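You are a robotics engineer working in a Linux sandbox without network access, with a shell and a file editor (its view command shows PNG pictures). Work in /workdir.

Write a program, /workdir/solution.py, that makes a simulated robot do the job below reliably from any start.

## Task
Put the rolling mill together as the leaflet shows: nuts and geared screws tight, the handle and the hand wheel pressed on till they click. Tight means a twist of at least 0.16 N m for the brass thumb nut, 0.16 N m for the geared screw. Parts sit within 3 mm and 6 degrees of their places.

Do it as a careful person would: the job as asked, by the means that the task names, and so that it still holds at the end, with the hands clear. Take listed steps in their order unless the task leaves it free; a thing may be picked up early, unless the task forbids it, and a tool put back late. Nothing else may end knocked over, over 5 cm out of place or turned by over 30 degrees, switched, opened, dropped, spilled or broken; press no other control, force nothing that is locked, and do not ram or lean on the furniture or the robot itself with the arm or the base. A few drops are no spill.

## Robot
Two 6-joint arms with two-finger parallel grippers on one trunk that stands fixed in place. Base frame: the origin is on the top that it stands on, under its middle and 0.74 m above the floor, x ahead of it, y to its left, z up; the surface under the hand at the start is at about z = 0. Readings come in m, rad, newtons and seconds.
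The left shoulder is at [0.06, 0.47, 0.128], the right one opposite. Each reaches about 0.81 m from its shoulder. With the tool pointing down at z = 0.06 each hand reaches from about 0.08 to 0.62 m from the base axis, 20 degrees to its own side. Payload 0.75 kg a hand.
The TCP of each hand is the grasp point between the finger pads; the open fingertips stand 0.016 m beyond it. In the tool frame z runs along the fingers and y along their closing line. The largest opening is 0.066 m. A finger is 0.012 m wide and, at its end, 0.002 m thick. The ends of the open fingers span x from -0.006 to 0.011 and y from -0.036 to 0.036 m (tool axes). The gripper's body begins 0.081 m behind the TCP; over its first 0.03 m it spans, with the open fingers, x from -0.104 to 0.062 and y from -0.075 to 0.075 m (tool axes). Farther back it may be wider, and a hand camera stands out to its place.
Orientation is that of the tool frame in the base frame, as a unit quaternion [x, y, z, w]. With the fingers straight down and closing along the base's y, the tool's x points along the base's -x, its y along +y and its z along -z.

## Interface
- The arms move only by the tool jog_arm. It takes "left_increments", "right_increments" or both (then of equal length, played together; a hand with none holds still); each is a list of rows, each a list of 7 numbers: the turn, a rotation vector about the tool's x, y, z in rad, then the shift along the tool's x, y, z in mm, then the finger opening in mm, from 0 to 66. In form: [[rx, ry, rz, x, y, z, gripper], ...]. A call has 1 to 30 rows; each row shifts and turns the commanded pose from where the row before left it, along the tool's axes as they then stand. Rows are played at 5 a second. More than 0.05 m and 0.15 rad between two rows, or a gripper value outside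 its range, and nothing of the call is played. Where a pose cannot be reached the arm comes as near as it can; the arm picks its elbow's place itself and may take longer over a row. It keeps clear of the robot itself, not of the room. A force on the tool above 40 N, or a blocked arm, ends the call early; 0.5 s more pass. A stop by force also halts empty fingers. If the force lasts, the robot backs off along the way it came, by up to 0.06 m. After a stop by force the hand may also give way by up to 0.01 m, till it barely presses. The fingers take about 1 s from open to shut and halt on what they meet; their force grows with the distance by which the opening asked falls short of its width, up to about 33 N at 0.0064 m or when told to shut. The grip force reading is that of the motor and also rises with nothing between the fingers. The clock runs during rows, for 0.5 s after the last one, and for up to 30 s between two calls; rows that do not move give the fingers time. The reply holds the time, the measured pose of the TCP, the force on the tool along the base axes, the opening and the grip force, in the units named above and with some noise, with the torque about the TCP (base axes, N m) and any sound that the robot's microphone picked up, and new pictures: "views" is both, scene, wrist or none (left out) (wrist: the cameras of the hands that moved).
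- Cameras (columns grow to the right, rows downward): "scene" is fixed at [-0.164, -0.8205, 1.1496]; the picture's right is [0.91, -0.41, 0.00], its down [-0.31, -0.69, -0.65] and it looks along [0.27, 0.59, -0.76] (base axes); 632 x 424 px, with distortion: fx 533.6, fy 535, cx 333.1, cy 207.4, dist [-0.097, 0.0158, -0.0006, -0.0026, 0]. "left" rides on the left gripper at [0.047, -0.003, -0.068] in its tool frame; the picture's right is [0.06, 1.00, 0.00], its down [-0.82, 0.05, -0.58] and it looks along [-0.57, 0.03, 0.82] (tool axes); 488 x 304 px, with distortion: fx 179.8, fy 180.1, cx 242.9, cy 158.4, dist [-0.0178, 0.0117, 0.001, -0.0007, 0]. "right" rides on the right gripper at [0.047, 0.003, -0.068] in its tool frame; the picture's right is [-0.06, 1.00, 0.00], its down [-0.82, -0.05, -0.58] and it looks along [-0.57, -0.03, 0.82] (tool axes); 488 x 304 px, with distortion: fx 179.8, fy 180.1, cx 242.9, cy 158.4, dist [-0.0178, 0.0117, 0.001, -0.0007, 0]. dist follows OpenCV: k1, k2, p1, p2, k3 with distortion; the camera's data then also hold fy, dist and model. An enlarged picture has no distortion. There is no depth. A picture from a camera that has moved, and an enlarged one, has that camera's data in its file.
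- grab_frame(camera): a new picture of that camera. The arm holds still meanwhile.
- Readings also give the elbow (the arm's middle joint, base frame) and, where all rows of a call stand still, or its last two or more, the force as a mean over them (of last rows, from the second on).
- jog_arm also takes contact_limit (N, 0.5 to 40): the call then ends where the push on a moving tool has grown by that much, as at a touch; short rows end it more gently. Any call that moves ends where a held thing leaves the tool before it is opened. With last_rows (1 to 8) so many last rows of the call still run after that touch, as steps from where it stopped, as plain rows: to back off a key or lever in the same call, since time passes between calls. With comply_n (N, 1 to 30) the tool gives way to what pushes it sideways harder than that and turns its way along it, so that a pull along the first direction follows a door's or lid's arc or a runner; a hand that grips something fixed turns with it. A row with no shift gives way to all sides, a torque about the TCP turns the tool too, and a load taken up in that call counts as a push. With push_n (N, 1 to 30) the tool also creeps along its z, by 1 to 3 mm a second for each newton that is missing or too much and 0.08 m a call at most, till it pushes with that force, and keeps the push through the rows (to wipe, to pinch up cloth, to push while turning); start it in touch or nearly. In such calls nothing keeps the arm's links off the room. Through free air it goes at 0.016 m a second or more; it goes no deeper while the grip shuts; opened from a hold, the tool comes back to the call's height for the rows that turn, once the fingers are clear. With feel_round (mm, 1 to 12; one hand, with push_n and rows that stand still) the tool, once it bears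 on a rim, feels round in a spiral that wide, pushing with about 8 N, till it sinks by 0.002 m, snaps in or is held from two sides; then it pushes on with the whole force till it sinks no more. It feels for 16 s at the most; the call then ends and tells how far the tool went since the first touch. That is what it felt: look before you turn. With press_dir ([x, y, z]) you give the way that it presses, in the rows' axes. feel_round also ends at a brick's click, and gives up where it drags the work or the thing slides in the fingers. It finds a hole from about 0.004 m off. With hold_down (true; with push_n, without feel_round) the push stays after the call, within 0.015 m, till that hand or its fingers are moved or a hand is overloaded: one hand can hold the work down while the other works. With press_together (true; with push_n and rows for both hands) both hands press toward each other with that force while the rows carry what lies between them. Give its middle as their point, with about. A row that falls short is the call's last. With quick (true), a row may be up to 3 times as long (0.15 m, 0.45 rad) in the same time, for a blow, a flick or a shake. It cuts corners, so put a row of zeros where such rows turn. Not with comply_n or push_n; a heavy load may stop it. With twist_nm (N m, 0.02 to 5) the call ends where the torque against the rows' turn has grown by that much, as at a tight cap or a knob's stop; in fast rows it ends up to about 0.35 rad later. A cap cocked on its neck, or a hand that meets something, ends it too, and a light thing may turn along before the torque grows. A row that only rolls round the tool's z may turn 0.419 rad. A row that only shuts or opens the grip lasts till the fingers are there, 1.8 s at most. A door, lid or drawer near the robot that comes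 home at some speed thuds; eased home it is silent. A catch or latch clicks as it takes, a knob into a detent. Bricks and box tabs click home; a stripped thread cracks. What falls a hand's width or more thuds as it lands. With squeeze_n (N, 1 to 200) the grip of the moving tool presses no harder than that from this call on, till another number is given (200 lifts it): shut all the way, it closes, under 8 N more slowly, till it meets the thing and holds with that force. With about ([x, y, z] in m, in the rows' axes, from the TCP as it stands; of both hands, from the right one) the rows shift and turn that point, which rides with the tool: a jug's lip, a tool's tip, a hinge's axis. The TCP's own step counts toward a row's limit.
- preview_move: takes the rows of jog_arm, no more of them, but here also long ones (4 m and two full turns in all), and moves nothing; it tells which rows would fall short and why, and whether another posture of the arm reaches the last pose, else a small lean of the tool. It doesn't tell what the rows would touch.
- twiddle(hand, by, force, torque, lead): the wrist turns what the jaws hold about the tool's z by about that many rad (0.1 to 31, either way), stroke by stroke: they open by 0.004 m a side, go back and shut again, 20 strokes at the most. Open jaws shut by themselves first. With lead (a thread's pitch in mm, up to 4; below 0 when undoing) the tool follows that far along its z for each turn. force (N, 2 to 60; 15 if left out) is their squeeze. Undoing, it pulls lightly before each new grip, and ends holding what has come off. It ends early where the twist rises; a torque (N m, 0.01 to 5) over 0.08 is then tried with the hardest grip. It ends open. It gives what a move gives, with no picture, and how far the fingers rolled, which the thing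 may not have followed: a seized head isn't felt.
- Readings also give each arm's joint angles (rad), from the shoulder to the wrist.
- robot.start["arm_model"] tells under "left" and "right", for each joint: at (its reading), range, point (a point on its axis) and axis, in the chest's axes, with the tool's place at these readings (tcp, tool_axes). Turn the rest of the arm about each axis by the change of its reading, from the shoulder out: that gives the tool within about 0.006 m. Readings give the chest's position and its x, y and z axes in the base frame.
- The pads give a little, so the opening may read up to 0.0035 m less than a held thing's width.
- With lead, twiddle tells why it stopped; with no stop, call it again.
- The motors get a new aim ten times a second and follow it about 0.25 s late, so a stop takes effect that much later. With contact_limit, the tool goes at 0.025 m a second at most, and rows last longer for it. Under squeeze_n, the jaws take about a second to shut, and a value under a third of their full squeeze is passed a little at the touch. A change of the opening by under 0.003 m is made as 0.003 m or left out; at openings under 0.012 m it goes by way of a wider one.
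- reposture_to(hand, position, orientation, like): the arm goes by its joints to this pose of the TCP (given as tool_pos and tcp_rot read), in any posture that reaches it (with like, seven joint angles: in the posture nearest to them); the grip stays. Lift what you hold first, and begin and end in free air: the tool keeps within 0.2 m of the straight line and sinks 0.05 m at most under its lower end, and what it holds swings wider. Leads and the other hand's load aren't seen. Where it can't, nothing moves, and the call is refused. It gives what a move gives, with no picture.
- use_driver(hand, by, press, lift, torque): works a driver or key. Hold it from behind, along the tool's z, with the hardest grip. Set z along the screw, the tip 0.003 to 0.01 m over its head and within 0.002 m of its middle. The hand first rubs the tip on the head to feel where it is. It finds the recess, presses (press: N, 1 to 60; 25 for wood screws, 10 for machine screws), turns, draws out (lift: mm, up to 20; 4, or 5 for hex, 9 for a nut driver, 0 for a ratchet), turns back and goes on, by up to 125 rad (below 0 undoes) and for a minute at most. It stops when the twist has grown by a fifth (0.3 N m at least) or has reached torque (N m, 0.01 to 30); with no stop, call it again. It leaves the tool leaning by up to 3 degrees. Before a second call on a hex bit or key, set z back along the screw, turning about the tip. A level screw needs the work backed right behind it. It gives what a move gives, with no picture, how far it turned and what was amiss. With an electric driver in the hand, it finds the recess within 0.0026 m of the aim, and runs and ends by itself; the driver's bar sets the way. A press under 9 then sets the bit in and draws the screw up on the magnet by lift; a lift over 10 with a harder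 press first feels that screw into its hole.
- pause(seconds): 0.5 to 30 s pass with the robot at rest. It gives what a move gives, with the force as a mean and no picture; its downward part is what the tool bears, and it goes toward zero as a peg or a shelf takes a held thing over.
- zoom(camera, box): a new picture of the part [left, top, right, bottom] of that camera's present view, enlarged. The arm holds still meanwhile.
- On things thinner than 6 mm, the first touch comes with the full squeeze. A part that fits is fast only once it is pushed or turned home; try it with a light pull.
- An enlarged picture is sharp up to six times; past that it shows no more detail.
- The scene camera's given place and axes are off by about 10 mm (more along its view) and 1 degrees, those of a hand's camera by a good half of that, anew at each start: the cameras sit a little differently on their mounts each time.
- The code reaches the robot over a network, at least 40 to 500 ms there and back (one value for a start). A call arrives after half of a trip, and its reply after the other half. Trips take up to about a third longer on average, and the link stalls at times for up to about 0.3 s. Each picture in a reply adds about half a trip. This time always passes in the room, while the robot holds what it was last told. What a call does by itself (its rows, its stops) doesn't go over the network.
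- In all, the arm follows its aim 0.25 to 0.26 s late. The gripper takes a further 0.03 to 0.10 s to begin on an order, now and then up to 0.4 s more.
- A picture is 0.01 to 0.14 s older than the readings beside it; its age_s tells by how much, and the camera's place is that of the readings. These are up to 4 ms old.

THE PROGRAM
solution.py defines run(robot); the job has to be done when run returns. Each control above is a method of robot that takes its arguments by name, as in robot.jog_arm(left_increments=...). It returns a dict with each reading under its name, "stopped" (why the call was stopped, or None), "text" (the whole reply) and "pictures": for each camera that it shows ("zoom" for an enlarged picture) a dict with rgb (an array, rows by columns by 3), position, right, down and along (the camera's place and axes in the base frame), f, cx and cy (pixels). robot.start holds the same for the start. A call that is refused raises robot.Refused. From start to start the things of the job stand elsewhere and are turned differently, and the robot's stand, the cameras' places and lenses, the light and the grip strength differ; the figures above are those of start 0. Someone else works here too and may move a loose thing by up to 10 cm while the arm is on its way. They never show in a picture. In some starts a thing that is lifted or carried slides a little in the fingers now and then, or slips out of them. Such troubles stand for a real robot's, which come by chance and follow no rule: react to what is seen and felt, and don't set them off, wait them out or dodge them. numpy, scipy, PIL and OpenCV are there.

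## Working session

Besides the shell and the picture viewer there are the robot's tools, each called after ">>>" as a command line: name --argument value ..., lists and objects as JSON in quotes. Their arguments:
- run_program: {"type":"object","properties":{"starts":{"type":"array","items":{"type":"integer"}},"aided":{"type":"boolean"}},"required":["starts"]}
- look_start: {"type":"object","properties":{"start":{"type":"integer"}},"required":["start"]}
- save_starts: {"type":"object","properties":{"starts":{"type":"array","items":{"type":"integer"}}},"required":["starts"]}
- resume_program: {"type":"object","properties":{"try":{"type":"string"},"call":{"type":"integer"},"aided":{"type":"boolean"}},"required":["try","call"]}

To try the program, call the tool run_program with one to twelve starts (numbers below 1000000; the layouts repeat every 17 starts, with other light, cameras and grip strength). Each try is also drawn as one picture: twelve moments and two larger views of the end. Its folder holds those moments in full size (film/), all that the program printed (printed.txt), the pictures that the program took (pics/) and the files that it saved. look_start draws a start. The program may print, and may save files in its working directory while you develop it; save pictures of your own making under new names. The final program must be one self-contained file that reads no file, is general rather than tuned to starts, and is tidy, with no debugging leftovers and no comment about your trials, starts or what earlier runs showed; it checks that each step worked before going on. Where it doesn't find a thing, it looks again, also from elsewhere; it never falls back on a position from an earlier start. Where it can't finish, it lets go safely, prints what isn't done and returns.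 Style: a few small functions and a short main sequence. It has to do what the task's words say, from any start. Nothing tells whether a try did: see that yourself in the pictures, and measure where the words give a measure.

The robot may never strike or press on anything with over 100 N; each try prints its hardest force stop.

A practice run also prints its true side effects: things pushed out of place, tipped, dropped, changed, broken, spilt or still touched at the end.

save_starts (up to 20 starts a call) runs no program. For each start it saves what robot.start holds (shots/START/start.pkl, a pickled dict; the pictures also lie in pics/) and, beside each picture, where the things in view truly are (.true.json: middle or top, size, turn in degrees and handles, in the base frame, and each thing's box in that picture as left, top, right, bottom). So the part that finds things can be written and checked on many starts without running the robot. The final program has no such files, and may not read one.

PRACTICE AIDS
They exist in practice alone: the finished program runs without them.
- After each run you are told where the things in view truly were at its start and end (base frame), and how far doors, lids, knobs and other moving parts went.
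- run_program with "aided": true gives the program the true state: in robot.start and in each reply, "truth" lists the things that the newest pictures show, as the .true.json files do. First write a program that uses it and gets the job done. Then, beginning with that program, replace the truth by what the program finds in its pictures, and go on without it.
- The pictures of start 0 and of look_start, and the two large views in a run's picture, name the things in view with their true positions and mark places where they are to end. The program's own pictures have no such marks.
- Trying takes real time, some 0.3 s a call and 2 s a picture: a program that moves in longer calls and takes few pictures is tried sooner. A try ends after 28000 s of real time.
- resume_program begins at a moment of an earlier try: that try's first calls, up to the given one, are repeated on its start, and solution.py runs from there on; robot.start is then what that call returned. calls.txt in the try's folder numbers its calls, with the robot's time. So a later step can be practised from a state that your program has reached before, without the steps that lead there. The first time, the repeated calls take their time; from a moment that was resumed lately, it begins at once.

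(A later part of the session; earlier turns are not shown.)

```bash
cd /workdir/dev; sed -n 1,235p plan.py
```

```text
# ---------------------------------------------------------------- taking and putting

def identify(cell, arm, thing):
    """Make sure from close by what a part is and how it lies; whether it is as it was believed to be."""
    view, old = cell.picture(arm, [thing], 22), Thing(thing.kind, thing.pose)
    kinds = [kind for kind in twins(thing.kind) if sum(other.kind is kind and other.seat is not None for other in cell.things) < kind.count]
    found = recognise(view, kinds, thing, cell.near(thing.middle, thing), cell.boards)
    say('  identify', thing.kind.name, found and (found.kind.name, round(found.share, 2), found.middle - thing.middle, round(angle(found.pose[:3, 2], Z))))
    thing.share = found.share if found else 0.0
    if thing.share < 0.45:
        raise Mishap(f'the {thing.kind.name} is not there')
    thing.kind, thing.sure = found.kind, True
    thing.pose = unspun(found.kind, nearest(found.pose @ symmetries(found.kind), old.pose), old.pose)
    return thing.kind is old.kind and angle_between(thing.pose, old.pose) < 6 and np.linalg.norm(thing.middle - old.middle) < 8


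def reach_for(cell, carry):
    """Bring the open fingers round the part, looking at it on the way; whether it lies as the plan took it to."""
    arm, thing, hold = carry.arm, carry.source.thing, carry.grasp.tool
    arm.opening, thing.pose = carry.take[2], carry.take[1] @ inv(hold)
    cell.travel(arm, arm.eased(thing.pose @ hold @ shift(z=-65)))
    if not (thing.sure or identify(cell, arm, thing)):
        return False
    arm.go(arm.eased(thing.pose @ hold @ shift(z=-25)), within=3)
    if not cell.see_part(arm, thing, [thing.pose]):
        raise Mishap(f'the {thing.kind.name} is not where it was')
    arm.go(thing.pose @ hold, within=1.3, tries=3, pace=10)
    say('  at part', round(thing.share, 2), dif(thing.pose @ hold, arm.tool), arm.force)
    if arm.off(thing.pose @ hold) > 4:
        raise Mishap(f'the hand does not get to the {thing.kind.name}')
    if carry.grasp.grazes:
        arm.push(2, -Z, 5)
        say('  grazed', dif(thing.pose @ hold, arm.tool), arm.force)
    return True


def lift(cell, carry):
    """Shut the fingers on the part and lift it."""
    arm, thing, grip = carry.arm, carry.source.thing, inv(carry.arm.tool) @ carry.source.thing.pose
    arm.grip(0.0, rest=2, squeeze_n=200)
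    say('  gripped', round(arm.width, 2), 'of', carry.grasp.width, 'force', arm.reply[arm.name + '_finger_force'])
    if abs(arm.width - carry.grasp.width + 0.5) > 3:
        raise Mishap(f'the fingers missed the {thing.kind.name}')
    thing.grip, thing.sure = shift(y=-apply(grip @ carry.grasp.tool, (2.5, 0, 13))[1]) @ grip, False
    arm.held, arm.hold = thing, arm.width
    if arm.go(pose(carry.source.way * max(40, carry.source.heights[-1])) @ arm.tool, tries=1, pace=15, contact_limit=25):
        let_go(arm, carry.take[2])
        raise Mishap(f'the {thing.kind.name} is stuck')
    before = thing.grip
    seen = cell.see_load(arm)
    say('  in hand', seen, round(thing.share, 2), round(arm.width, 2), dif(before, thing.grip))


def let_go(arm, opening):
    thing, arm.held = arm.held, None
    thing.pose, thing.grip = arm.tool @ thing.grip, None
    arm.grip(opening, rest=2)


def withdraw(cell, arm, way, far):
    """Draw the open hand back from what it has let go, along its own axis or along `way`, whichever is freer."""
    ways = (-arm.tool[:3, 2], way)
    rooms = [sum(cell.room(pose(each * h) @ arm.tool, arm.opening, most=2) for h in (6, 12, 20, 30)) for each in ways]
    arm.go(arm.eased(pose(ways[int(rooms[1] > rooms[0] + 1)] * far) @ arm.tool), tries=1, pace=15)


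def set_down(cell, arm, where, opening):
    """Stand the held part on the table in this pose."""
    thing = arm.held
    cell.travel(arm, arm.eased(shift(z=45) @ where @ inv(thing.grip)))
    cell.see_load(arm)
    arm.go(shift(z=8) @ where @ inv(thing.grip), pace=15)
    for _ in range(2):
        if (arm.tool @ thing.grip)[2, 3] > where[2, 3] + 1.5:
            arm.go(shift(z=-3) @ where @ inv(thing.grip), tries=1, pace=4, touching=True, contact_limit=20)
    say('  set down', dif(where, arm.tool @ thing.grip), arm.force)
    let_go(arm, opening)
    thing.pose = where
    withdraw(cell, arm, Z, 55)


def lay_aside(cell, arm):
    """Lay the held part on a free spot, whichever way up it is held."""
    thing, turns = arm.held, np.array([spin(Z, turn) for turn in range(0, 360, 30)])
    tools = []
    for spot, T in itertools.product(free_spots(cell, thing), turns @ pose(turn=arm.tool[:3, :3])):
        low = min(apply(T @ thing.grip, thing.kind.shape.skin)[:, 2].min(), apply(T, hand_shape(round(arm.width)).skin)[:, 2].min() - 3)
        tools.append(shift(*spot, -low) @ T)
    tools.sort(key=lambda T: float(arm.effort(T)))
    tool = next((T for T in tools if cell.room(shift(z=10) @ T, min(arm.width + 16, OPEN)) > 8), tools[0])
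    set_down(cell, arm, tool @ thing.grip, arm.width + 16)


class Fitting:
    """A held part on its way into its seat."""

    def __init__(self, cell, carry, step):
        self.cell, self.arm, self.thing, self.step = cell, carry.arm, carry.arm.held, step
        self.seat = step.seat @ inv(carry.target.pose) @ carry.put[1] @ inv(carry.grasp.tool)
        self.planned, self.release = carry.put[1], carry.put[3]

    @property
    def way(self):
        return self.cell.frame.pose[:3, :3] @ self.step.way

    @property
    def offset(self):
        """From the seat to the part, in the frame's axes."""
        return (inv(self.cell.frame.pose) @ self.arm.tool @ self.thing.grip)[:3, 3] - self.seat[:3, 3]

    @property
    def height(self):
        return self.offset @ self.step.way

    @property
    def aside(self):
        return np.linalg.norm(np.cross(self.offset, self.step.way))

    def aim(self, height, outward=0.0):
        return self.step.at(self.cell, shift(x=outward) @ self.seat, height) @ inv(self.thing.grip)

    def approach(self):
        over = 160 - apply(self.seat, self.thing.kind.shape.skin)[:, 2].min() if self.step.way is Z else 0
        self.cell.travel(self.arm, self.arm.eased(self.aim(max(over, self.step.entry + 25))))
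        if over > self.step.entry + 40:
            self.look()

    def look(self):
        f0, g0 = self.cell.frame.pose, self.thing.grip
        ok = self.cell.see_mill(self.arm), self.cell.see_load(self.arm)
        say('  look', ok, 'mill', round(self.cell.frame.share, 2), dif(f0, self.cell.frame.pose), 'load', round(self.thing.share, 2), dif(g0, self.thing.grip), self.offset)
        last = self.aim(self.release)
        if not ok[1] or angle_between(last, self.planned) > 8 and (
                not self.arm.reaches(last) or self.cell.room(last, self.arm.width + 4, most=2) < -2):
            raise Mishap(f'the {self.thing.kind.name} has shifted in the fingers')

    def line_up(self):
        """Hold the part just before its first narrow place, as exactly as the camera and the joints allow."""
        self.arm.go(self.aim(self.step.entry + 12), within=3, pace=15)
        self.look()
        for _ in range(4):
            self.arm.go(self.aim(min(self.height - 2, self.step.entry + 3) if self.aside < 2.5 else self.height), tries=1, pace=3, touching=self.height < self.step.entry + 1)
            say('  near', self.offset, angle_between(self.aim(0), self.arm.tool).round(2))
            if self.aside < 1.8 and self.height < self.step.entry + 5.5:
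                break

    def sink(self, height, enough, pace, outward=0.0):
        """Move in to this height; whether the part got as far as `enough`. If it seems not to, it may have slid in the fingers."""
        for _ in range(2):
            before = self.height
            if before > enough:
                self.arm.go(self.aim(height, outward), tries=1, pace=pace, touching=True, contact_limit=16)
                say('  sink', self.offset, 'to', height, self.arm.force)
            if self.height > before - 6:
                break
        if self.height > enough:
            g0 = self.thing.grip
            seen = self.cell.see_load(self.arm)
            say('  short', seen, round(self.thing.share, 2), dif(g0, self.thing.grip), self.offset)
        return self.height <= enough

    def feel(self, enough):
        """Feel round for the way in; whether the part got as far as `enough`."""
        self.arm.push(6, -self.way, feel_round=3)
        say('  felt', self.offset, self.arm.force)
        self.arm.relax()
        say('  relaxed', self.offset, self.arm.force)
        return self.height <= enough

    def enter(self):
        """Move in till the part may be let go; whether it got there."""
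        entered, deep, outward = self.step.entry - 3.5, self.release + 2.5, self.step.outward
        if not (self.sink(max(self.step.entry - 7, self.release - 1.5), entered, 3) or self.feel(entered)):
            return False
        for side in (1, -1, 1.6) if outward else (0,):
            if side not in (0, 1):
                self.arm.go(self.aim(self.height + 6, side * outward), tries=1, pace=3, touching=True)
            if self.sink(self.release - 1.5, deep, 7, side * outward):
                return True
        return self.feel(deep)

    def draw_out(self):
        """Go back to before the first narrow place; whether the part came along."""
        self.arm.go(pose(self.way * (self.step.entry + 9 - self.height)) @ self.arm.tool, tries=2, pace=6, contact_limit=14)
        say('  drawn out', self.offset, self.arm.force)
        return self.height > self.step.entry


def insert(cell, carry, step):
    """Bring the held part into its seat and let it go there; gives the seat, turned as the part is."""
    fitting, arm = Fitting(cell, carry, step), carry.arm
    for each in cell.arms:
        each.clicked = False
    try:
        fitting.approach()
        for _ in range(4):
            fitting.line_up()
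            if fitting.enter() or not fitting.draw_out():
                break
        else:
            raise Mishap(f'the {step.kind.name} does not go in')
        if step.kind is WHEEL and fitting.height < step.rest + 4:
            press_home(cell, arm, -fitting.way, comply_n=2)
            arm.relax()
    except Slip as slip:
        say('SLIP', slip, fitting.offset)
        if fitting.aside > 15:
            raise
    let_go(arm, carry.put[2])
    withdraw(cell, arm, fitting.way, 35)
    return fitting.seat


def inspect(cell, arm, step, thing, seat, rest):
    """Look whether a part stands in its seat at the height `rest`, and again from elsewhere if it seems not to.
    It is left with the pose in which it was seen."""
    heights, found = [rest] + [h for h in {*np.arange(5, 21, 5.0), step.entry} if rest + 3 < h <= step.entry], None
    for look in range(3):
        thing.pose = step.at(cell, seat, rest)
        cell.view_from_best(arm, thing, elsewhere=look > 0)
        cell.see_mill(arm)
        aimed, way = Thing(thing.kind, step.at(cell, seat, rest)), cell.frame.pose[:3, :3] @ step.way
        if cell.see_part(arm, thing, [step.at(cell, seat, h) for h in heights], 0.7 + 1.8 * np.abs(way), (1, 1, 3) if step.kind is HANDLE else 3):
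            offset = thing.middle - aimed.middle
            say('  inspect', round(thing.share, 2), cell.frame.pose[:3, :3].T @ offset, dif(aimed.pose, thing.pose)[3:])
            turn = np.degrees(np.abs(step_of(inv(aimed.pose) @ thing.pose)[3:]))
            if offset @ way < 2.8 and np.linalg.norm(np.cross(offset, way)) < 2.8 and (turn < (7, 7, 5)).all():
                return True
            if found is not None:
                return False
            found = thing.pose
    if found is None:
        raise Mishap(f'the {step.kind.name} is not in the mill')
    thing.pose = found
    return False
```

```bash
cd /workdir/dev; sed -n 236,470p plan.py; cat harness.py x4.py x6.py
```

```text
# ---------------------------------------------------------------- screwing and pressing home

THREADS = {NUT: (1.25, 21.6, 3.5, 15), SCREW: (1.5, 49, 41, 8)}  # lead, width of the head, height of the fingertips, light squeeze
STROKE, FREE_RUN = 5.2, 34.0  # rad: one turn of the wrist, and how far a thread surely runs before it seats
TIGHT, ENOUGH = 0.25, 0.19  # N m: the twist aimed at, and the least that will do if the fingers slip


def press_home(cell, arm, way, **options):
    """Press harder and harder till it clicks, or till the hand has gone too far for that."""
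    start = arm.tool[:3, 3]
    for force in (12, 16, 20, 24, 27, 30):
        if not cell.clicked and np.linalg.norm(arm.tool[:3, 3] - start) < 12:
            arm.push(force, way, 8, **options)
            say('  pressed', force, arm.tool[:3, 3], arm.force, arm.clicked)


def come_over(cell, step, thing, tip, opening, roll):
    """Bring a hand upright over a part in the mill, with its last joint at `roll`, and look at the part from there.
    Gives the arm and the pose in which the fingertips are at the part's height `tip`."""
    upright = shift(*thing.pose[:3, 3] + Z * (tip + 16)) @ DOWN
    arm = min(cell.arms, key=lambda each: backward(upright, each.side)[1])
    upright = upright @ spin(Z, np.degrees(arm.side * arm.joints(upright)[5] + roll))
    if step.kind.turn:
        upright = nearest([pose(upright[:3, 3], flattened(thing.pose)[:3, :3]) @ DOWN @ spin(Z, turn) for turn in (0, 180)], upright)
    arm.opening, hold = opening, inv(pose(thing.pose[:3, 3])) @ upright
    cell.travel(arm, arm.eased(shift(z=40) @ upright))
    arm.go(arm.eased(shift(z=22) @ upright), within=3)
    before = thing.pose
    seen = cell.see_part(arm, thing, [thing.pose], (3, 3, 1))
    say('  over', arm.name, seen, round(thing.share, 2), dif(before, thing.pose))
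    return arm, pose(thing.pose[:3, 3]) @ hold


def run_down(arm, squeeze, fast):
    """One stroke with a light grip, of which so many rad go fast; whether the twist rose."""
    arm.grip(0.0, squeeze_n=squeeze)
    return any(arm.roll(turn, pace, twist_nm=0.1) for turn, pace in ((fast, 0.41), (STROKE - fast, 0.1)) if turn > 0.05)


def pull_tight(arm):
    """Turn on in small steps with the hardest grip; the highest twist felt beyond the wrist's own friction."""
    arm.roll(0.06, 0.1)
    friction, peak, log = max(arm.twist, 0.0), 0.0, []
    arm.grip(0.0, rest=2, squeeze_n=200)
    for k in range(16):
        if peak < TIGHT and (k < 10 or peak > 0.1):
            arm.roll(0.025 if arm.twist > friction + 0.07 else 0.04, 0.1)
            peak = max(peak, arm.twist - friction); log.append(round(float(arm.twist), 2))
    say('  pulled', round(friction, 2), log, round(arm.width, 1))
    return peak


def tighten(cell, step, thing):
    """Run a nut or a screw down its thread and pull it tight; the arm that did it, and whether it is tight."""
    lead, width, tip, squeeze = THREADS[step.kind]
    arm, start = come_over(cell, step, thing, tip, width + 12, -STROKE / 2)
    turned, peaks, seated = 0.0, [0.0], False
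    for _ in range(18):
        goal = shift(z=-min(lead * turned / 2 / np.pi, step.rest)) @ start
        if not turned or arm.off(goal) > 2:
            arm.go(goal, within=1.2, tries=3, pace=6)
        before, d0 = arm.q[5], dif(goal, arm.tool)
        if seated:
            peaks.append(pull_tight(arm))
            seated = peaks[-1] > 0.1
        else:
            seated = run_down(arm, squeeze, np.clip(FREE_RUN - turned, 0, STROKE)) or turned > FREE_RUN
        turn = abs(arm.q[5] - before)
        say('  stroke', d0[:3], round(turned + turn, 1), seated, 'w', round(arm.width, 1), 'twist', round(arm.twist, 2), arm.tool[:3, 3] - goal[:3, 3])
        arm.grip(width + 12, squeeze_n=200)
        if max(peaks) > (TIGHT if len(peaks) < 4 else ENOUGH) or len(peaks) > 6:
            break
        arm.roll(-turn, 0.41)
        if not seated:
            arm.play([[0, 0, 0, 0, 0, lead * turn / 2 / np.pi]])
        turned += turn
    arm.go(arm.eased(shift(z=30) @ arm.tool), tries=1)
    return arm, max(peaks) > ENOUGH


def square_handle(cell, arm, thing, touch):
    """Turn the loose handle by its hub till its bar lies along the mill."""
    for _ in range(3):
        if not (cell.see_mill(arm) and cell.see_part(arm, thing, [flattened(thing.pose, thing.pose[2, 3])], (2, 2, 1), (1, 1, 5))):
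            return
        turn = (heading_of(inv(cell.frame.pose) @ thing.pose) + 90) % 180 - 90
        say('  handle turn', round(turn, 1), round(thing.share, 2), round(cell.frame.share, 2))
        if abs(turn) < 2:
            return
        arm.go(shift(z=-8) @ touch, within=1.2, tries=3, pace=6)
        arm.grip(0.0, squeeze_n=15)
        arm.roll(np.radians(turn), 0.05)
        arm.grip(40, squeeze_n=200)
        arm.go(arm.eased(shift(z=22) @ touch), within=3)
        thing.pose = thing.pose @ spin(Z, -turn)


def press_handle(cell, step, thing):
    """Press the handle home with the tips of the shut fingers; the arm that did it, and whether it clicked."""
    arm, touch = come_over(cell, step, thing, 25.5, 40, 0)
    if not cell.clicked:
        square_handle(cell, arm, thing, touch)
    arm.grip(0.0, squeeze_n=200)
    arm.go(touch @ shift(-4, 0, -3), pace=6, tries=3, within=1.5, touching=True)
    press_home(cell, arm, -Z)
    arm.go(arm.eased(shift(z=30) @ arm.tool), tries=1)
    arm.opening = 40
    return arm, cell.clicked


def press_wheel(cell, step, thing):
    """Press the wheel home with a fingertip on each side of its hole; the arm that did it, and whether it clicked."""
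    face, way = cell.frame.pose @ shift(*step.seat[:3, 3] + X * (step.rest + 21.6)), cell.frame.pose[:3, 0]
    options = [(arm, face @ spin(Y, lean) @ DOWN @ spin(Z, roll) @ shift(-edge, 0, -16))
               for arm in cell.arms for lean in (55, 45, 35) for roll, edge in ((0, 9), (180, -1))]
    arm, touch = min(options, key=lambda each: each[0].effort(each[1]) / 10 + each[1][2, 2] * -3 - cell.room(pose(way * 12) @ each[1], 20, most=10))
    arm.opening = 20
    cell.travel(arm, arm.eased(pose(way * 25 + Z * 25) @ touch))
    seen, before = cell.see_mill(arm), face
    touch = cell.frame.pose @ shift(*step.seat[:3, 3] + X * (step.rest + 21.6)) @ inv(face) @ touch
    arm.go(pose(way * 12) @ touch, pace=10)
    arm.go(pose(way * 2) @ touch, pace=4, tries=3, within=1.5, touching=True)
    say('  at wheel', seen, touch[:3, 2], touch[:3, 0], dif(touch, arm.tool), arm.force)
    press_home(cell, arm, -way, comply_n=2)
    arm.go(pose(way * 25) @ arm.tool)
    return arm, cell.clicked


def fasten(cell, step, thing, seat):
    """Screw or press a part home from where it rests; whether it is fast and in its place."""
    for _ in range(3):
        try:
            arm, fast = {HANDLE: press_handle, WHEEL: press_wheel}.get(step.kind, tighten)(cell, step, thing)
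            if inspect(cell, arm, step, thing, seat, 0) and fast:
                return True
        except Mishap as mishap:
            say('MISHAP', mishap)
            for arm in cell.arms:
                get_clear(arm)
    return False


# ---------------------------------------------------------------- the job

def get_clear(arm):
    """Open an empty hand and raise it."""
    if not arm.parked:
        arm.grip(max(arm.opening, arm.width + 12), squeeze_n=200)
        arm.go(arm.eased(shift(z=np.clip(260 - arm.tool[2, 3], 0, 60)) @ arm.tool), tries=1)


def recover(cell, arm, thing):
    """After a mishap with a part: get the hand free and forget where the part was. Gives the point to look near."""
    with contextlib.suppress(Mishap):
        if arm.held and arm.width > arm.hold - 4:
            lay_aside(cell, arm)
    with contextlib.suppress(Mishap):
        if arm.held:
            thing.pose, thing.grip, arm.held = arm.tool @ thing.grip, None, None
        get_clear(arm)
    cell.things.remove(thing)
    if thing.share < 0.65:
        cell.doubted.append(thing)
    return thing.middle


def choose(cell, step):
    """The loose part to use for a step, or None. A bearing not yet seen from close by may be of either height."""
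    things = [thing for thing in cell.loose() if thing.kind is step.kind or thing.kind in twins(step.kind) and not thing.sure]
    thing = min(things, default=None, key=lambda each: (each.kind is not step.kind, not each.sure,
                                                        np.linalg.norm(each.middle - apply(cell.frame.pose, step.seat[:3, 3]))))
    if thing:
        thing.kind = step.kind
    return thing


def bring(cell, step, carry, target):
    """Carry a part to its seat or to a stop on the way; gives the seat if it got there."""
    if not reach_for(cell, carry):
        return None
    lift(cell, carry)
    if carry.target is target:
        return insert(cell, carry, step)
    return set_down(cell, carry.arm, carry.put[1] @ inv(carry.grasp.tool), carry.put[2])


def install(cell, step):
    """Carry out a step of the leaflet; whether it is done."""
    lost = stuck = None
    for _ in range(12):
        if not stuck and (lost is not None or not choose(cell, step)):
            search(cell, step.kind, lost)
        thing, lost = stuck or choose(cell, step), None
        if not thing or sum(arm.bumps for arm in cell.arms) > 6:
            say('none known'); return False
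        source, target = step.place(cell, thing, thing.pose) if stuck else Place(cell, thing, thing.pose), step.place(cell, thing)
        carry, stuck = plan(source, target), None
        if not carry:
            say('no plan', thing.kind.name, thing.middle.round(), round(angle(thing.pose[:3, 2], Z)))
            cell.things.remove(thing)
            cell.doubted.append(thing)
            lost = thing.middle
            continue
        say('PLAN', thing.kind.name, thing.middle.round(), carry.arm.name, round(carry.cost, 1), 'w', carry.grasp.width, 'tilt', round(angle(carry.take[1][:3, 2], -Z)), round(angle(carry.put[1][:3, 2], -Z)), 'drop', round(carry.put[3], 1), 'direct' if carry.target is target else carry.target.pose[:3, 3])
        try:
            seat = bring(cell, step, carry, target)
            if seat is None:
                continue
            rest = 0 if step.kind is WHEEL and cell.clicked else step.rest
            if not inspect(cell, carry.arm, step, thing, seat, rest):
                stuck, thing.sure = thing, True
                continue
        except Mishap as mishap:
            say('MISHAP', mishap, carry.arm.tool[:3, 3].round())
            carry.grasp.discourage()
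            lost = recover(cell, carry.arm, thing)
            continue
        done = not rest or fasten(cell, step, thing, seat)
        thing.seat = seat
        cell.place_mill(cell.frame.pose)
        cell.rebuild_mill()
        return done
    return False


import pickle, time, os, re, glob
np.set_printoptions(precision=2, suppress=True, linewidth=200)
OUT = open('out.txt', 'w', buffering=1)
CALLS, SIM, VIEWS, CAP = [0], [0.0], [0], [2800]
def say(*a): print(f'[{CALLS[0]} {SIM[0]:.0f}s v{VIEWS[0]}]', *a, file=OUT)
def dif(A, B):
    s = step_of(inv(A) @ B); return np.r_[s[:3], np.degrees(s[3:])].round(1)
START = int((re.findall(r'start(\d+)', os.getcwd()) or [os.environ.get('START', 0)])[0])
JOGS = open('jogs.pkl', 'wb')
class Proxy:
    def __init__(s, robot): s.robot, s.start, s.Refused = robot, robot.start, robot.Refused
    def __getattr__(s, name):
        def call(**k):
            r = getattr(s.robot, name)(**k); CALLS[0] += 1
            SIM[0] = r.get('time', SIM[0])
            if SIM[0] > CAP[0]: CAP[0] = 1e9; raise TimeoutError('cap')
            if name != 'zoom': pickle.dump((CALLS[0], name, k, {a: b for a, b in r.items() if a not in ('pictures', 'truth')}), JOGS); JOGS.flush()
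            if r.get('stopped') or name not in ('jog_arm', 'zoom') or 'push_n' in k or 'sound' in r:
                say('   >', name, ' '.join(l for l in r['text'].split('\n') if not re.match(r'(time|left_|right_|chest|(left|right) joints allow)', l))[:420])
            return r
        return call
os.makedirs('views', exist_ok=True)
LAST = []
def flush_view():
    for v, n in LAST:
        im = (255 * (v.rgb / 255) ** 0.7).astype(np.uint8); im = cv2.resize(im, None, fx=1.5, fy=1.5, interpolation=cv2.INTER_CUBIC)
        for k, (name, shape, seen, share, others) in enumerate(v.drawn):
            P, _ = v.edges(shape, seen, others, 500)
            for u in v.project(apply(seen, P)): cv2.circle(im, tuple(int(round(((a + .5) * 1.5 - .5) * 16)) for a in u), 13, (0, 255, 0), -1, cv2.LINE_AA, 4)
            cv2.putText(im, f'{n} {name} {share:.2f}', (4, 16 + 16 * k), 0, .5, (255, 0, 255), 1, cv2.LINE_AA)
        if not v.drawn: cv2.putText(im, f'{n}', (4, 16), 0, .5, (255, 0, 255), 1, cv2.LINE_AA)
        cv2.imwrite(f'views/{n:03d}.jpg', im[..., ::-1])
        pickle.dump(dict(png=cv2.imencode('.png', v.rgb)[1], f=v.f, cx=v.centre[0], cy=v.centre[1], q=v.q, errors=v.errors, side=v.arm.side, width=v.width,
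                         drawn=[(d[0], d[2], d[3]) for d in v.drawn], world=v.world), open(f'views/{n:03d}.pkl', 'wb'))
    LAST.clear()
CELL = []
def world_of(cell): return [(t.kind.name, t.pose, t.seat, t.grip) for t in cell.things]
_zoom = Arm.zoom
def _logzoom(self, box):
    flush_view(); v = _zoom(self, box); VIEWS[0] += 1
    v.drawn, v.errors, v.world = [], self.errors.copy(), world_of(CELL[0]) if CELL else None
    LAST.append((v, VIEWS[0])); return v
Arm.zoom = _logzoom
_track = track
def track(view, kind, seen, covariance, others, reach):
    r = _track(view, kind, seen, covariance, others, reach)
    view.drawn.append((kind.name, kind.look, r[0], r[2], others)); return r
_recognise = recognise
def recognise(view, kinds, middle, hiding, *a, **k):
    t = _recognise(view, kinds, middle, hiding, *a, **k); view.drawn.clear()
    if t: view.drawn.append(('? ' + t.kind.name, t.kind.look, inv(view.camera) @ t.pose, t.share, view.blockers(hiding)))
    return t
KK = {k.name: k for k in PARTS + (FRAME, LEAFLET, ROLLER_BOARD, PARTS_BOARD, ROBOT, UNSEEN, WALL)}
def checkpoint(cell, name):
    pickle.dump(dict(calls=CALLS[0], state=cell.calibration.state, cov=cell.calibration.covariance, world=world_of(cell),
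                     arms=[(a.slack, a.opening, a.parked, a.held and cell.things.index(a.held)) for a in cell.arms]), open(f'cp_{name}.pkl', 'wb'))
    say('checkpoint', name)
def restore(robot, path=None, fresh=False):
    path = path and sorted(glob.glob(f'/workdir/runs/{path[0]}_start{START}/cp_{path[1]}.pkl'))[-1]
    cell = Cell(Proxy(robot)); CELL.append(cell); cal = cell.calibration
    if path:
        c = pickle.load(open(path, 'rb')); CALLS[0] = 0 if fresh else c['calls']; cell.things = []
        for name, T, seat, grip in c['world']:
            cell.things.append(Thing(KK[name], T)); cell.things[-1].seat, cell.things[-1].grip = seat, grip
        for a, (slack, opening, parked, held) in zip(cell.arms, c['arms']): a.slack, a.opening, a.parked, a.held = slack, opening, parked, held and cell.things[held]
        for a in cell.arms:
            a.hold = a.width
            if fresh: a.slack, a.parked, a.opening = np.zeros(6), False, OPEN
        if cell.things[1].kind is not WALL: cell.things.insert(1, Thing(WALL, shift(y=590 if START in (4, 8) else 640)))
        if cell.things[2].kind is not WALL: cell.things.insert(2, Thing(WALL, shift(BACK_WALL, 400) @ spin(Z, -90)))
        cell.place_wall(cell.things[1].pose[1, 3])
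    else:
        start_up(cell); checkpoint(cell, 'start'); return cell
    cal.state, cal.covariance = c['state'], c['cov']
    for a in cell.arms: a.errors = cal.state[cal.block(a)]
    cell.frame = [t for t in cell.things if t.kind is FRAME][0]; cell.boards = [t for t in cell.things if t.kind in (ROLLER_BOARD, PARTS_BOARD)]
    cell.rebuild_mill()
    return cell


def work(cell, which):
    try:
        for k in which:
            t0 = time.process_time()
            n = sum(t.seat is not None for t in cell.things); say('STEP', k)
            if not install(cell, STEPS[k]):
                say('FAILED', k)
                if n == sum(t.seat is not None for t in cell.things): break
            checkpoint(cell, k); say('cpu', round(time.process_time() - t0, 1))
    except Exception as e:
        import traceback; say(traceback.format_exc()[-900:])
        say('MISHAP', e); checkpoint(cell, 'mishap'); cell.arms[0].zoom([0, 0, 488, 304]); cell.arms[1].zoom([0, 0, 488, 304])
    finally:
        flush_view()




def run(robot):
    try:
        cell = restore(robot)
        work(cell, range(20))
        for arm in cell.arms: cell.park(arm)
        say('END', cell.arms[0].bumps, cell.arms[1].bumps)
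    except Exception:
        import traceback; say(traceback.format_exc()[-900:]); flush_view()

RNG = np.random.default_rng(START + 100); ARMED = []; CAP[0] = 3100
_jog = Arm.jog
def jog(self, rows, **options):
    if ARMED and self.held and len(rows) > 9 and not options:
        ARMED.clear(); k = int(RNG.integers(3, min(len(rows) - 2, 27))); name = self.held.kind.name
        full = [[float(v) for v in row] + [0.0 if i < k - 1 else min(66.0, self.hold + 8)] for i, row in enumerate(rows[:k + 2])]
        self.note(self.robot.jog_arm(**{self.name + '_increments': full}))
        self.note(self.robot.jog_arm(**{self.name + '_increments': [[0, 0, 0, 0, 0, 0, 0.0]] * 5}))
        r = self.robot.grab_frame(camera='scene'); tr = r.get('truth') or []; tr = tr['things'] if isinstance(tr, dict) else tr
        say('DROPPED', name, k, len(rows), self.tool[:3, 3].round(), [(t['name'], np.round(1000 * np.array(t.get('centre', [0]))).tolist(), np.round(1000 * np.array(t.get('size', [0]))).tolist()) for t in tr if name.split()[-1] in t['name']])
        raise Slip(f'the {name} slipped out of the fingers')
    return _jog(self, rows, **options)
Arm.jog = jog
def run(robot):
    try:
        cell = restore(robot, ('023', 'start'), True); skip = set()
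        for k in range(20):
            ARMED[:] = [1] * (RNG.random() < (0.3 if k < 11 else 0.45))
            if k in skip: continue
            n = sum(t.seat is not None for t in cell.things)
            work(cell, [k])
            if CAP[0] > 1e8: break
            if n == sum(t.seat is not None for t in cell.things):
                skip |= {0: {*range(1, 20)} - {8, 9}, 8: set(), 9: set(), 11: {13}, 12: {14}, 17: {18}}.get(k, {*range(k, 20)} - {8, 9} if k < 11 else set())
        for arm in cell.arms: cell.park(arm)
        say('END', cell.arms[0].bumps, cell.arms[1].bumps)
    except Exception:
        import traceback; say(traceback.format_exc()[-900:]); flush_view()
```

```bash
cd /workdir/dev; cat o.sh ov.sh sv.py lib.py; grep -n "STEP 19" -A 60 ../runs/026_start26/out.txt | cut -c1-230 | head -120
```

```text
#!/bin/bash
# o.sh run_start 'from pattern' [lines] [width]
sed -n "/$2/,\$p" /workdir/runs/*${1/_/_start}/out.txt | sed -E 's/np.float64//g; s/ +/ /g; s/\[ /[/g' | cut -c1-${4:-260} | head -${3:-60}
#!/bin/bash
# ov.sh run_start [lines]
grep -E "DROPPED|FAILED|MISHAP|END|no plan|none known|Trace|Error|search [0-9]|survey" /workdir/runs/${1/_/_start}/out.txt | grep -v "slipped out" | sed -E 's/np.float64//g; s/ +/ /g; s/\[ /[/g; s/\.0,/,/g; s/\.0\]/]/g; s/^\[[0-9]+ [0-9]+s /[/' | sed -E 's/(DROPPED[^]]*\]).*/\1/; s/(survey [0-9]+).*(missing.*)/\1 \2/' | sed -E "s/\[\('[a-z ]+', //; s/MISHAP the/M/" | cut -c1-110 | head -${2:-40} | tail -n +${3:-1}
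"""sv.py RUNDIR cols scale n n n-m ... -> pics/m.png"""
import sys,cv2,glob
sys.path.insert(0,'/workdir/dev'); from showlog import sheet
ims=[];d=None
for a in sys.argv[3:]:
    if '_' in a: d=glob.glob(f'/workdir/runs/*{a.replace("_","_start")}')[0]; continue
    r=[int(x) for x in a.split('-')]
    ims+=[im[...,::-1] for n in range(r[0],r[-1]+1) if (im:=cv2.imread(f'{d}/views/{n:03d}.jpg')) is not None]
sheet(ims,'/workdir/pics/m.png',int(sys.argv[1]),float(sys.argv[2]))
import pickle, sys, json, time, os
sys.path.insert(0,'/workdir/dev')
exec(open('/workdir/dev/devlib.py').read())
for _f in ('kinem','parts','kinds','arm','calib','survey','sight','grasp','world','steps','start','plan'):
    if os.path.exists(f'/workdir/dev/{_f}.py'): exec(compile(open(f'/workdir/dev/{_f}.py').read(),_f+'.py','exec'))
class FakeRobot:
    def __init__(s,n=0): s.start=pickle.load(open(f'/workdir/shots/{n}/start.pkl','rb'))
import glob
def rundir(n): return sorted(glob.glob(f'/workdir/runs/01[01]_start{n}' if n<15 else f'/workdir/runs/012_start{n}'))[-1]
def load(n,tags=None,d=None):
    d=d or rundir(n); L=pickle.load(open(d+'/log.pkl','rb')); st=pickle.load(open(d+'/extra.pkl','rb'))['state']
    out=[]
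    for e in L:
        if tags and e['tag'] not in tags: continue
        er=st[:12] if e['side']==1 else st[12:24]
        a=Arm.__new__(Arm); a.side=e['side']; a.errors=er; a.q=e['q']; a.width=e['width']
        v=View(e['pic'],a); v.side=e['side']; v.tag=e['tag']; v.fingers=v.blockers([])[0]; out.append(v)
    return out,shift(*st[24:26])@spin(Z,np.degrees(st[26]))
def ortho(v,x,y,z,k=2,T=np.eye(4),grid=20):
    gx,gy=np.meshgrid(np.arange(x[0],x[1],1/k),np.arange(y[0],y[1],1/k),indexing='ij')
    u=v.project(apply(inv(v.camera)@T,np.dstack([gx,gy,np.full_like(gx,z)]))).astype(np.float32)
    im=cv2.remap(v.rgb,u[...,0],u[...,1],cv2.INTER_CUBIC)
    if grid:
        for a in range(int(np.ceil(x[0]/grid))*grid,int(x[1]),grid):
            cv2.putText(im,str(a),(0,int((a-x[0])*k)+4),0,.35,(255,0,255),1)
            for b in range(int(np.ceil(y[0]/grid))*grid,int(y[1]),grid): cv2.circle(im,(int((b-y[0])*k),int((a-x[0])*k)),1,(255,0,255),-1)
        for b in range(int(np.ceil(y[0]/grid))*grid,int(y[1]),grid): cv2.putText(im,str(b),(int((b-y[0])*k)-12,9),0,.33,(255,0,255),1)
    return im
def truth(n):
    seen={}
    for f in glob.glob(f'/workdir/shots/{n}/pics/*.true.json'):
        for t in json.load(open(f))['things']: seen[t['name'],tuple(t['centre'])]=t
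    return list(seen.values())
KK={k.name:k for k in PARTS+(FRAME,LEAFLET,ROLLER_BOARD,PARTS_BOARD,ROBOT,WALL,UNSEEN)}
def loadview(run,n):
    d=glob.glob(f'/workdir/runs/*{run.replace("_","_start")}')[0]; e=pickle.load(open(f'{d}/views/{n:03d}.pkl','rb'))
    a=Arm.__new__(Arm); a.side=e['side']; a.errors=e['errors']; a.q=e['q']; a.width=e['width']; a.held=None
    v=View(dict(rgb=cv2.imdecode(e['png'],1),f=e['f'],cx=e['cx'],cy=e['cy']),a); v.drawn=e['drawn']; v.things=[]
    for name,T,seat,grip in e['world'] or []:
        v.things.append(Thing(KK[name],T)); v.things[-1].seat,v.things[-1].grip=seat,grip
    return v
def cell_from(path,n=0):
    c=pickle.load(open(path,'rb')); cell=Cell(FakeRobot(n)); cell.things=[]; cal=cell.calibration
    for name,T,seat,grip in c['world']:
        cell.things.append(Thing(KK[name],T)); cell.things[-1].seat,cell.things[-1].grip=seat,grip
    cal.state,cal.covariance=c['state'],c['cov']
    if cell.things[1].kind is not WALL: cell.things.insert(1, Thing(WALL, shift(y=590 if n in (4, 8) else 640)))
    if cell.things[2].kind is not WALL: cell.things.insert(2, Thing(WALL, shift(BACK_WALL, 400) @ spin(Z, -90)))
    cell.place_wall(cell.things[1].pose[1, 3])
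    for a in cell.arms: a.errors=cal.state[cal.block(a)]
    cell.frame=[t for t in cell.things if t.kind is FRAME][0]; cell.boards=[t for t in cell.things if t.kind in (ROLLER_BOARD,PARTS_BOARD)]
    cell.rebuild_mill(); return cell
def say(*a): print(*a)
def dif(A, B):
    s = step_of(inv(A) @ B); return np.r_[s[:3], np.degrees(s[3:])].round(1)
509:[1120 2382s v377] STEP 19
510-[1120 2382s v377] PLAN hand wheel [ 262. -321.   37.] right 0.9 w 55.6 tilt 7 21 drop 3.5 direct
511-[1123 2394s v378]   identify hand wheel ('hand wheel', 0.74, array([1.5 , 1.28, 0.05]), 90)
512-[1126 2399s v379]   at part 0.77 [-1.   0.   0.6 -0.1 -0.2 -0. ] [-0.6 -0.4  1.8]
513-[1127 2400s v379]   gripped 54.8 of 55.6 force 32.7
514-[1129 2403s v380]   in hand True 0.87 54.8 [-0.1 -0.6  0.2  0.   0.   0. ]
515-[1134 2415s v382]   look (True, True) mill 0.8 [-0.1 -1.1 -0.9 -0.5 -0.1 -0.4] load 0.84 [ 0.  -0.   0.   0.1 -0.1  0. ] [31.45  2.09  3.23]
516-[1135 2418s v382]   near [31.23  0.35  0.12] 0.25
517-[1136 2420s v382]   near [28.97  4.14  0.36] 1.45
518-[1137 2421s v382]   near [29.56  2.14 -0.59] 0.64
519-[1138 2423s v382]   near [28.85  3.54 -0.06] 1.44
520-[1139 2426s v382]   sink [24.89 15.98  0.29] to 12.5 [  0.4 -17.2   4.3]
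521-[1140 2426s v383]   short True 0.87 [-0.3  1.7  0.5  6.4  1.  -0. ] [25.42 15.65 -1.35]
522-[1141 2433s v383]    > jog_arm the right tool went since the first touch: [-0.006, -0.0019, -0.0051] stops so far: 1, the hardest at 40 N
523-[1141 2433s v383]   felt [27.27 10.   -6.59] [  2.4 -11.9  -3.7]
524-[1142 2435s v383]   relaxed [27.06 10.   -5.69] [  2.7 -14.3  -3.1]
525-[1144 2438s v383]   drawn out [27.13  9.95 -4.04] [  2.2 -13.5  -1.2]
526-[1148 2440s v385]   look (True, True) mill 0.81 [-0.3 -0.3  0.3 -0.   0.1  0.3] load 0.87 [-0.   0.1  0.2  1.   0.1  0. ] [31.66 -2.97 -0.27]
527-[1149 2443s v385]   near [32.04 -2.2  -1.16] 0.3
528-[1150 2445s v385]   near [29.15 10.87  2.19] 1.28
529-[1151 2447s v385]   near [31.5  -1.28 -5.08] 0.62
530-[1152 2449s v385]   near [31.67 -2.83 -1.45] 0.58
531-[1153 2452s v385]   sink [24.47 20.29  3.  ] to 12.5 [  3.6 -24.6   0. ]
532-[1154 2456s v385]   sink [22.11 21.05  3.37] to 12.5 [  9.3 -16.8   6.9]
533-[1155 2456s v386]   short True 0.87 [-0.   0.5  0.   1.8  0.1  0. ] [22.15 20.92  2.93]
534-[1156 2462s v386]    > jog_arm the right tool went since the first touch: [-0.0218, 0.0113, 0.0107] stops so far: 1, the hardest at 40 N stopped in row 2 (right hand): it sank and bears again, or is held from two sides; the co
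535-[1156 2462s v386]   felt [11.12 -2.44 14.67] [-0.1  3.   4.1]
536-[1157 2464s v386]   relaxed [11.87 -1.35 14.68] [0.6 2.2 3.4]
537-[1158 2465s v386]    > jog_arm stops so far: 1, the hardest at 40 N stopped in row 4 (right hand): the force on the tool changed by as much as was asked; the commanded pose now lies on the row's line, as far along as the tool 
538-[1158 2465s v386]   sink [ 9.64  2.55 14.61] to 2.0 [0.6 1.  0.4]
539-[1159 2465s v387]   short True 0.86 [-0.   0.1  0.2  1.1  0.1 -0. ] [ 9.8   2.53 14.47]
540-[1160 2473s v387]    > jog_arm the right tool went since the first touch: [0.0014, 0.01, 0.0064] stops so far: 1, the hardest at 40 N stopped in row 2 (right hand): it sank and bears again, or is held from two sides; the comma
541-[1160 2473s v387]   felt [-0.25  4.5  20.79] [0.1 0.8 2.6]
542-[1161 2474s v387]   relaxed [-0.25  4.5  20.79] [0.1 0.9 1.1]
543-[1162 2476s v387]    > jog_arm stops so far: 1, the hardest at 40 N
544-[1162 2476s v387]   pressed 12 [326.42 -33.    88.6 ] [ -0.9 -10.3   6.4] False
545-[1163 2479s v387]    > jog_arm stops so far: 1, the hardest at 40 N
546-[1163 2479s v387]   pressed 16 [327.14 -32.69  88.37] [ -4.5 -17.7   0.3] False
547-[1164 2481s v387]    > jog_arm stops so far: 1, the hardest at 40 N
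548-[1164 2481s v387]   pressed 20 [327.79 -32.27  88.86] [ -6.9 -25.3  -0.7] False
549-[1165 2483s v387]    > jog_arm stops so far: 1, the hardest at 40 N
550-[1165 2483s v387]   pressed 24 [328.49 -32.    89.13] [ -5.8 -26.9   0.5] False
551-[1166 2485s v387]    > jog_arm stops so far: 1, the hardest at 40 N
552-[1166 2485s v387]   pressed 27 [329.24 -30.63  89.59] [ -9.1 -35.1  -3.2] False
553-[1167 2488s v387]    > jog_arm stops so far: 1, the hardest at 40 N
554-[1167 2488s v387]   pressed 30 [330.05 -29.22  90.49] [ -4.6 -32.7  -2.1] False
555-[1173 2495s v389]      guesses [(0.13, [-0.1, -0.0, 0.5]), (0.15, [-0.8, 0.4, 7.3]), (0.16, [-0.9, 0.2, 12.5]), (0.16, [-1.8, 0.1, 15.0])]
556-[1176 2502s v391]      guesses [(0.18, [-0.1, -0.3, -0.1]), (0.27, [0.2, 0.3, 7.5]), (0.26, [-0.9, -1.0, 11.7]), (0.22, [0.1, 0.2, 16.8])]
557-[1179 2506s v393]      guesses [(0.22, [0.4, -0.7, -6.4]), (0.17, [-0.3, -0.4, 6.8]), (0.17, [-2.4, -0.2, 12.8]), (0.18, [-2.1, -0.4, 17.7])]
558-[1179 2506s v393] MISHAP the hand wheel is not in the mill [343. -82. 138.]
559-[1185 2522s v395] search 0 [('hand wheel', [286.0, -98.0, 20.0], np.float64(0.87), 180)]
560-[1185 2522s v395] no plan hand wheel [286. -98.  20.] 180
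561-[1189 2548s v397] search 0 [('hand wheel', [286.0, -98.0, 20.0], np.float64(0.86), 180)]
562-[1189 2548s v397] no plan hand wheel [286. -98.  20.] 180
563-[1193 2576s v399] search 0 [('hand wheel', [286.0, -98.0, 20.0], np.float64(0.85), 180)]
564-[1193 2576s v399] no plan hand wheel [286. -98.  20.] 180
565-[1197 2602s v401] search 0 [('hand wheel', [286.0, -98.0, 20.0], np.float64(0.87), 180)]
566-[1197 2602s v401] no plan hand wheel [286. -98.  20.] 180
567-[1201 2626s v403] odd hand wheel [([286.0, -98.0, 20.0], 0.91, 178), ([286.0, -98.0, 20.0], 0.91, 178), ([286.0, -98.0, 23.0], 0.87, 177), ([286.0, -98.0, 23.0], 0.85, 178), ([286.0, -99.0, 15.0], 0.88, 5)]
568-[1201 2626s v403] search 0 []
569-[1206 2656s v405] odd hand wheel [([286.0, -98.0, 19.0], 0.9, 179), ([286.0, -98.0, 19.0], 0.89, 179), ([286.0, -98.0, 22.0], 0.83, 177), ([286.0, -98.0, 22.0], 0.83, 177), ([286.0, -99.0, 14.0], 0.82, 4)]
```

```bash
cd /workdir/dev; python sv.py 3 0.6 026_26 381-386; cat jg.py; grep -n "STEP 18" -A 24 ../runs/026_start26/out.txt | cut -c1-200; grep -v "^\[" ../runs/026_start26/printed.txt | head -20; ls ../runs/026_start26
```

```text
"""jg.py run_start arm first last: the calls"""
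from lib import *
f=open(glob.glob(f'/workdir/runs/*{sys.argv[1].replace("_","_start")}/jogs.pkl')[0],'rb'); a=sys.argv[2]; R0=None
np.set_printoptions(precision=2,suppress=True,linewidth=220)
while True:
    try: n,name,k,r=pickle.load(f)
    except EOFError: break
    if int(sys.argv[3])<=n<=int(sys.argv[4]):
        R=Rotation.from_quat(r[a+'_tcp_rot']); R0=R0 or R; rows=np.array(k.get(a+'_increments',[[0]*7]))
        print(n,len(rows),{x:y for x,y in k.items() if 'incr' not in x and x!='press_dir'},(1000*np.array(r[a+'_tool_pos'])).round(1),np.degrees((R*R0.inv()).as_rotvec()).round(1),'F',r[a+'_ft_force'],'T',r[a+'_wrist_torque'],'q',np.array(r[a+'_joint angles'])[[0,1,3,4,5,6]].round(3),r[a+'_grip_width'],r.get('heard',''))
481:[1080 2305s v364] STEP 18
482-[1080 2305s v364] PLAN handle [ 377. -382.    9.] right 10.2 w 11.8 tilt 1 90 drop 4.5 direct
483-[1082 2314s v365]   identify handle ('handle', 0.94, array([-0.01,  1.23,  0.09]), 91)
484-[1086 2320s v366]   at part 0.93 [ 0.4  0.8  1.  -0.   0.2  0. ] [-3.6 -0.6  0.4]
485-[1087 2322s v366]   gripped 10.9 of 11.8 force 32.4
486-[1089 2324s v367]   in hand True 0.91 10.9 [-0.1 -1.   0.   0.3  0.2 -1.1]
487-[1094 2334s v369]   look (True, True) mill 0.73 [-0.9 -0.4  1.   0.1 -0.   0.1] load 0.92 [ 0.3 -0.5 -0.1  0.3 -0.  -0.4] [ 2.48  0.65 21.2 ]
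488-[1095 2336s v369]   near [ 0.09  0.25 19.86] 0.32
489-[1096 2338s v369]   near [-0.57 -0.54 10.78] 0.55
490-[1097 2340s v369]   sink [-0.2  -0.56  9.9 ] to 3 [-2.3 -4.7  8.4]
491-[1098 2340s v370]   short True 0.92 [ 0.1 -0.1  0.   0.3  0.1 -0.1] [-0.08 -0.66  9.91]
492-[1099 2347s v370]    > jog_arm the right tool went since the first touch: [-0.0018, -0.002, -0.0087] stops so far: 1, the hardest at 40 N stopped in row 2 (right hand): it sank and bears again, or
493-[1099 2347s v370]   felt [ 1.93 -2.37  1.15] [ 0.1 -0.7  2. ]
494-[1100 2349s v370]   relaxed [ 1.84 -2.36  1.28] [-0.2 -1.1  0.3]
495-[1105 2356s v372]      guesses [(0.8, [0.3, -0.5, -0.2]), (0.45, [-0.3, 0.2, 9.5]), (0.8, [0.3, -0.6, -0.0])]
496-[1105 2356s v372]   inspect 0.8 [ 0.3  -0.58 -0.02] [-0.1  0.2  0.9]
497-[1109 2367s v373]   over left True 0.91 [ 0.4 -1.   0.  -0.  -2.  -0.2]
498-[1111 2367s v375]   handle turn 1.0 0.88 0.51
499-[1114 2374s v375]    > jog_arm stops so far: 1, the hardest at 40 N
500-[1114 2374s v375]   pressed 12 [312.22  42.25 214.69] [ 3.6 -3.9 13.3] False
501-[1115 2376s v375]    > jog_arm stops so far: 1, the hardest at 40 N
502-[1115 2376s v375]   pressed 16 [312.    42.58 214.74] [ 2.2 -4.1 17.2] False
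503-[1116 2378s v375]    > jog_arm heard: snap stops so far: 1, the hardest at 40 N
504-[1116 2378s v375]   pressed 20 [312.26  42.76 213.69] [ 2.1 -0.2 22.2] True
505-[1120 2382s v377]      guesses [(0.87, [0.6, 0.3, 1.5]), (0.84, [-0.0, 0.6, 2.3]), (0.87, [0.3, 0.5, 1.9])]
calls.txt
cp_0.pkl
cp_1.pkl
cp_10.pkl
cp_11.pkl
cp_15.pkl
cp_17.pkl
cp_18.pkl
cp_2.pkl
cp_3.pkl
cp_4.pkl
cp_5.pkl
cp_6.pkl
cp_7.pkl
cp_8.pkl
cp_9.pkl
film
film.png
jogs.pkl
out.txt
pics
printed.txt
solution.py
views
```

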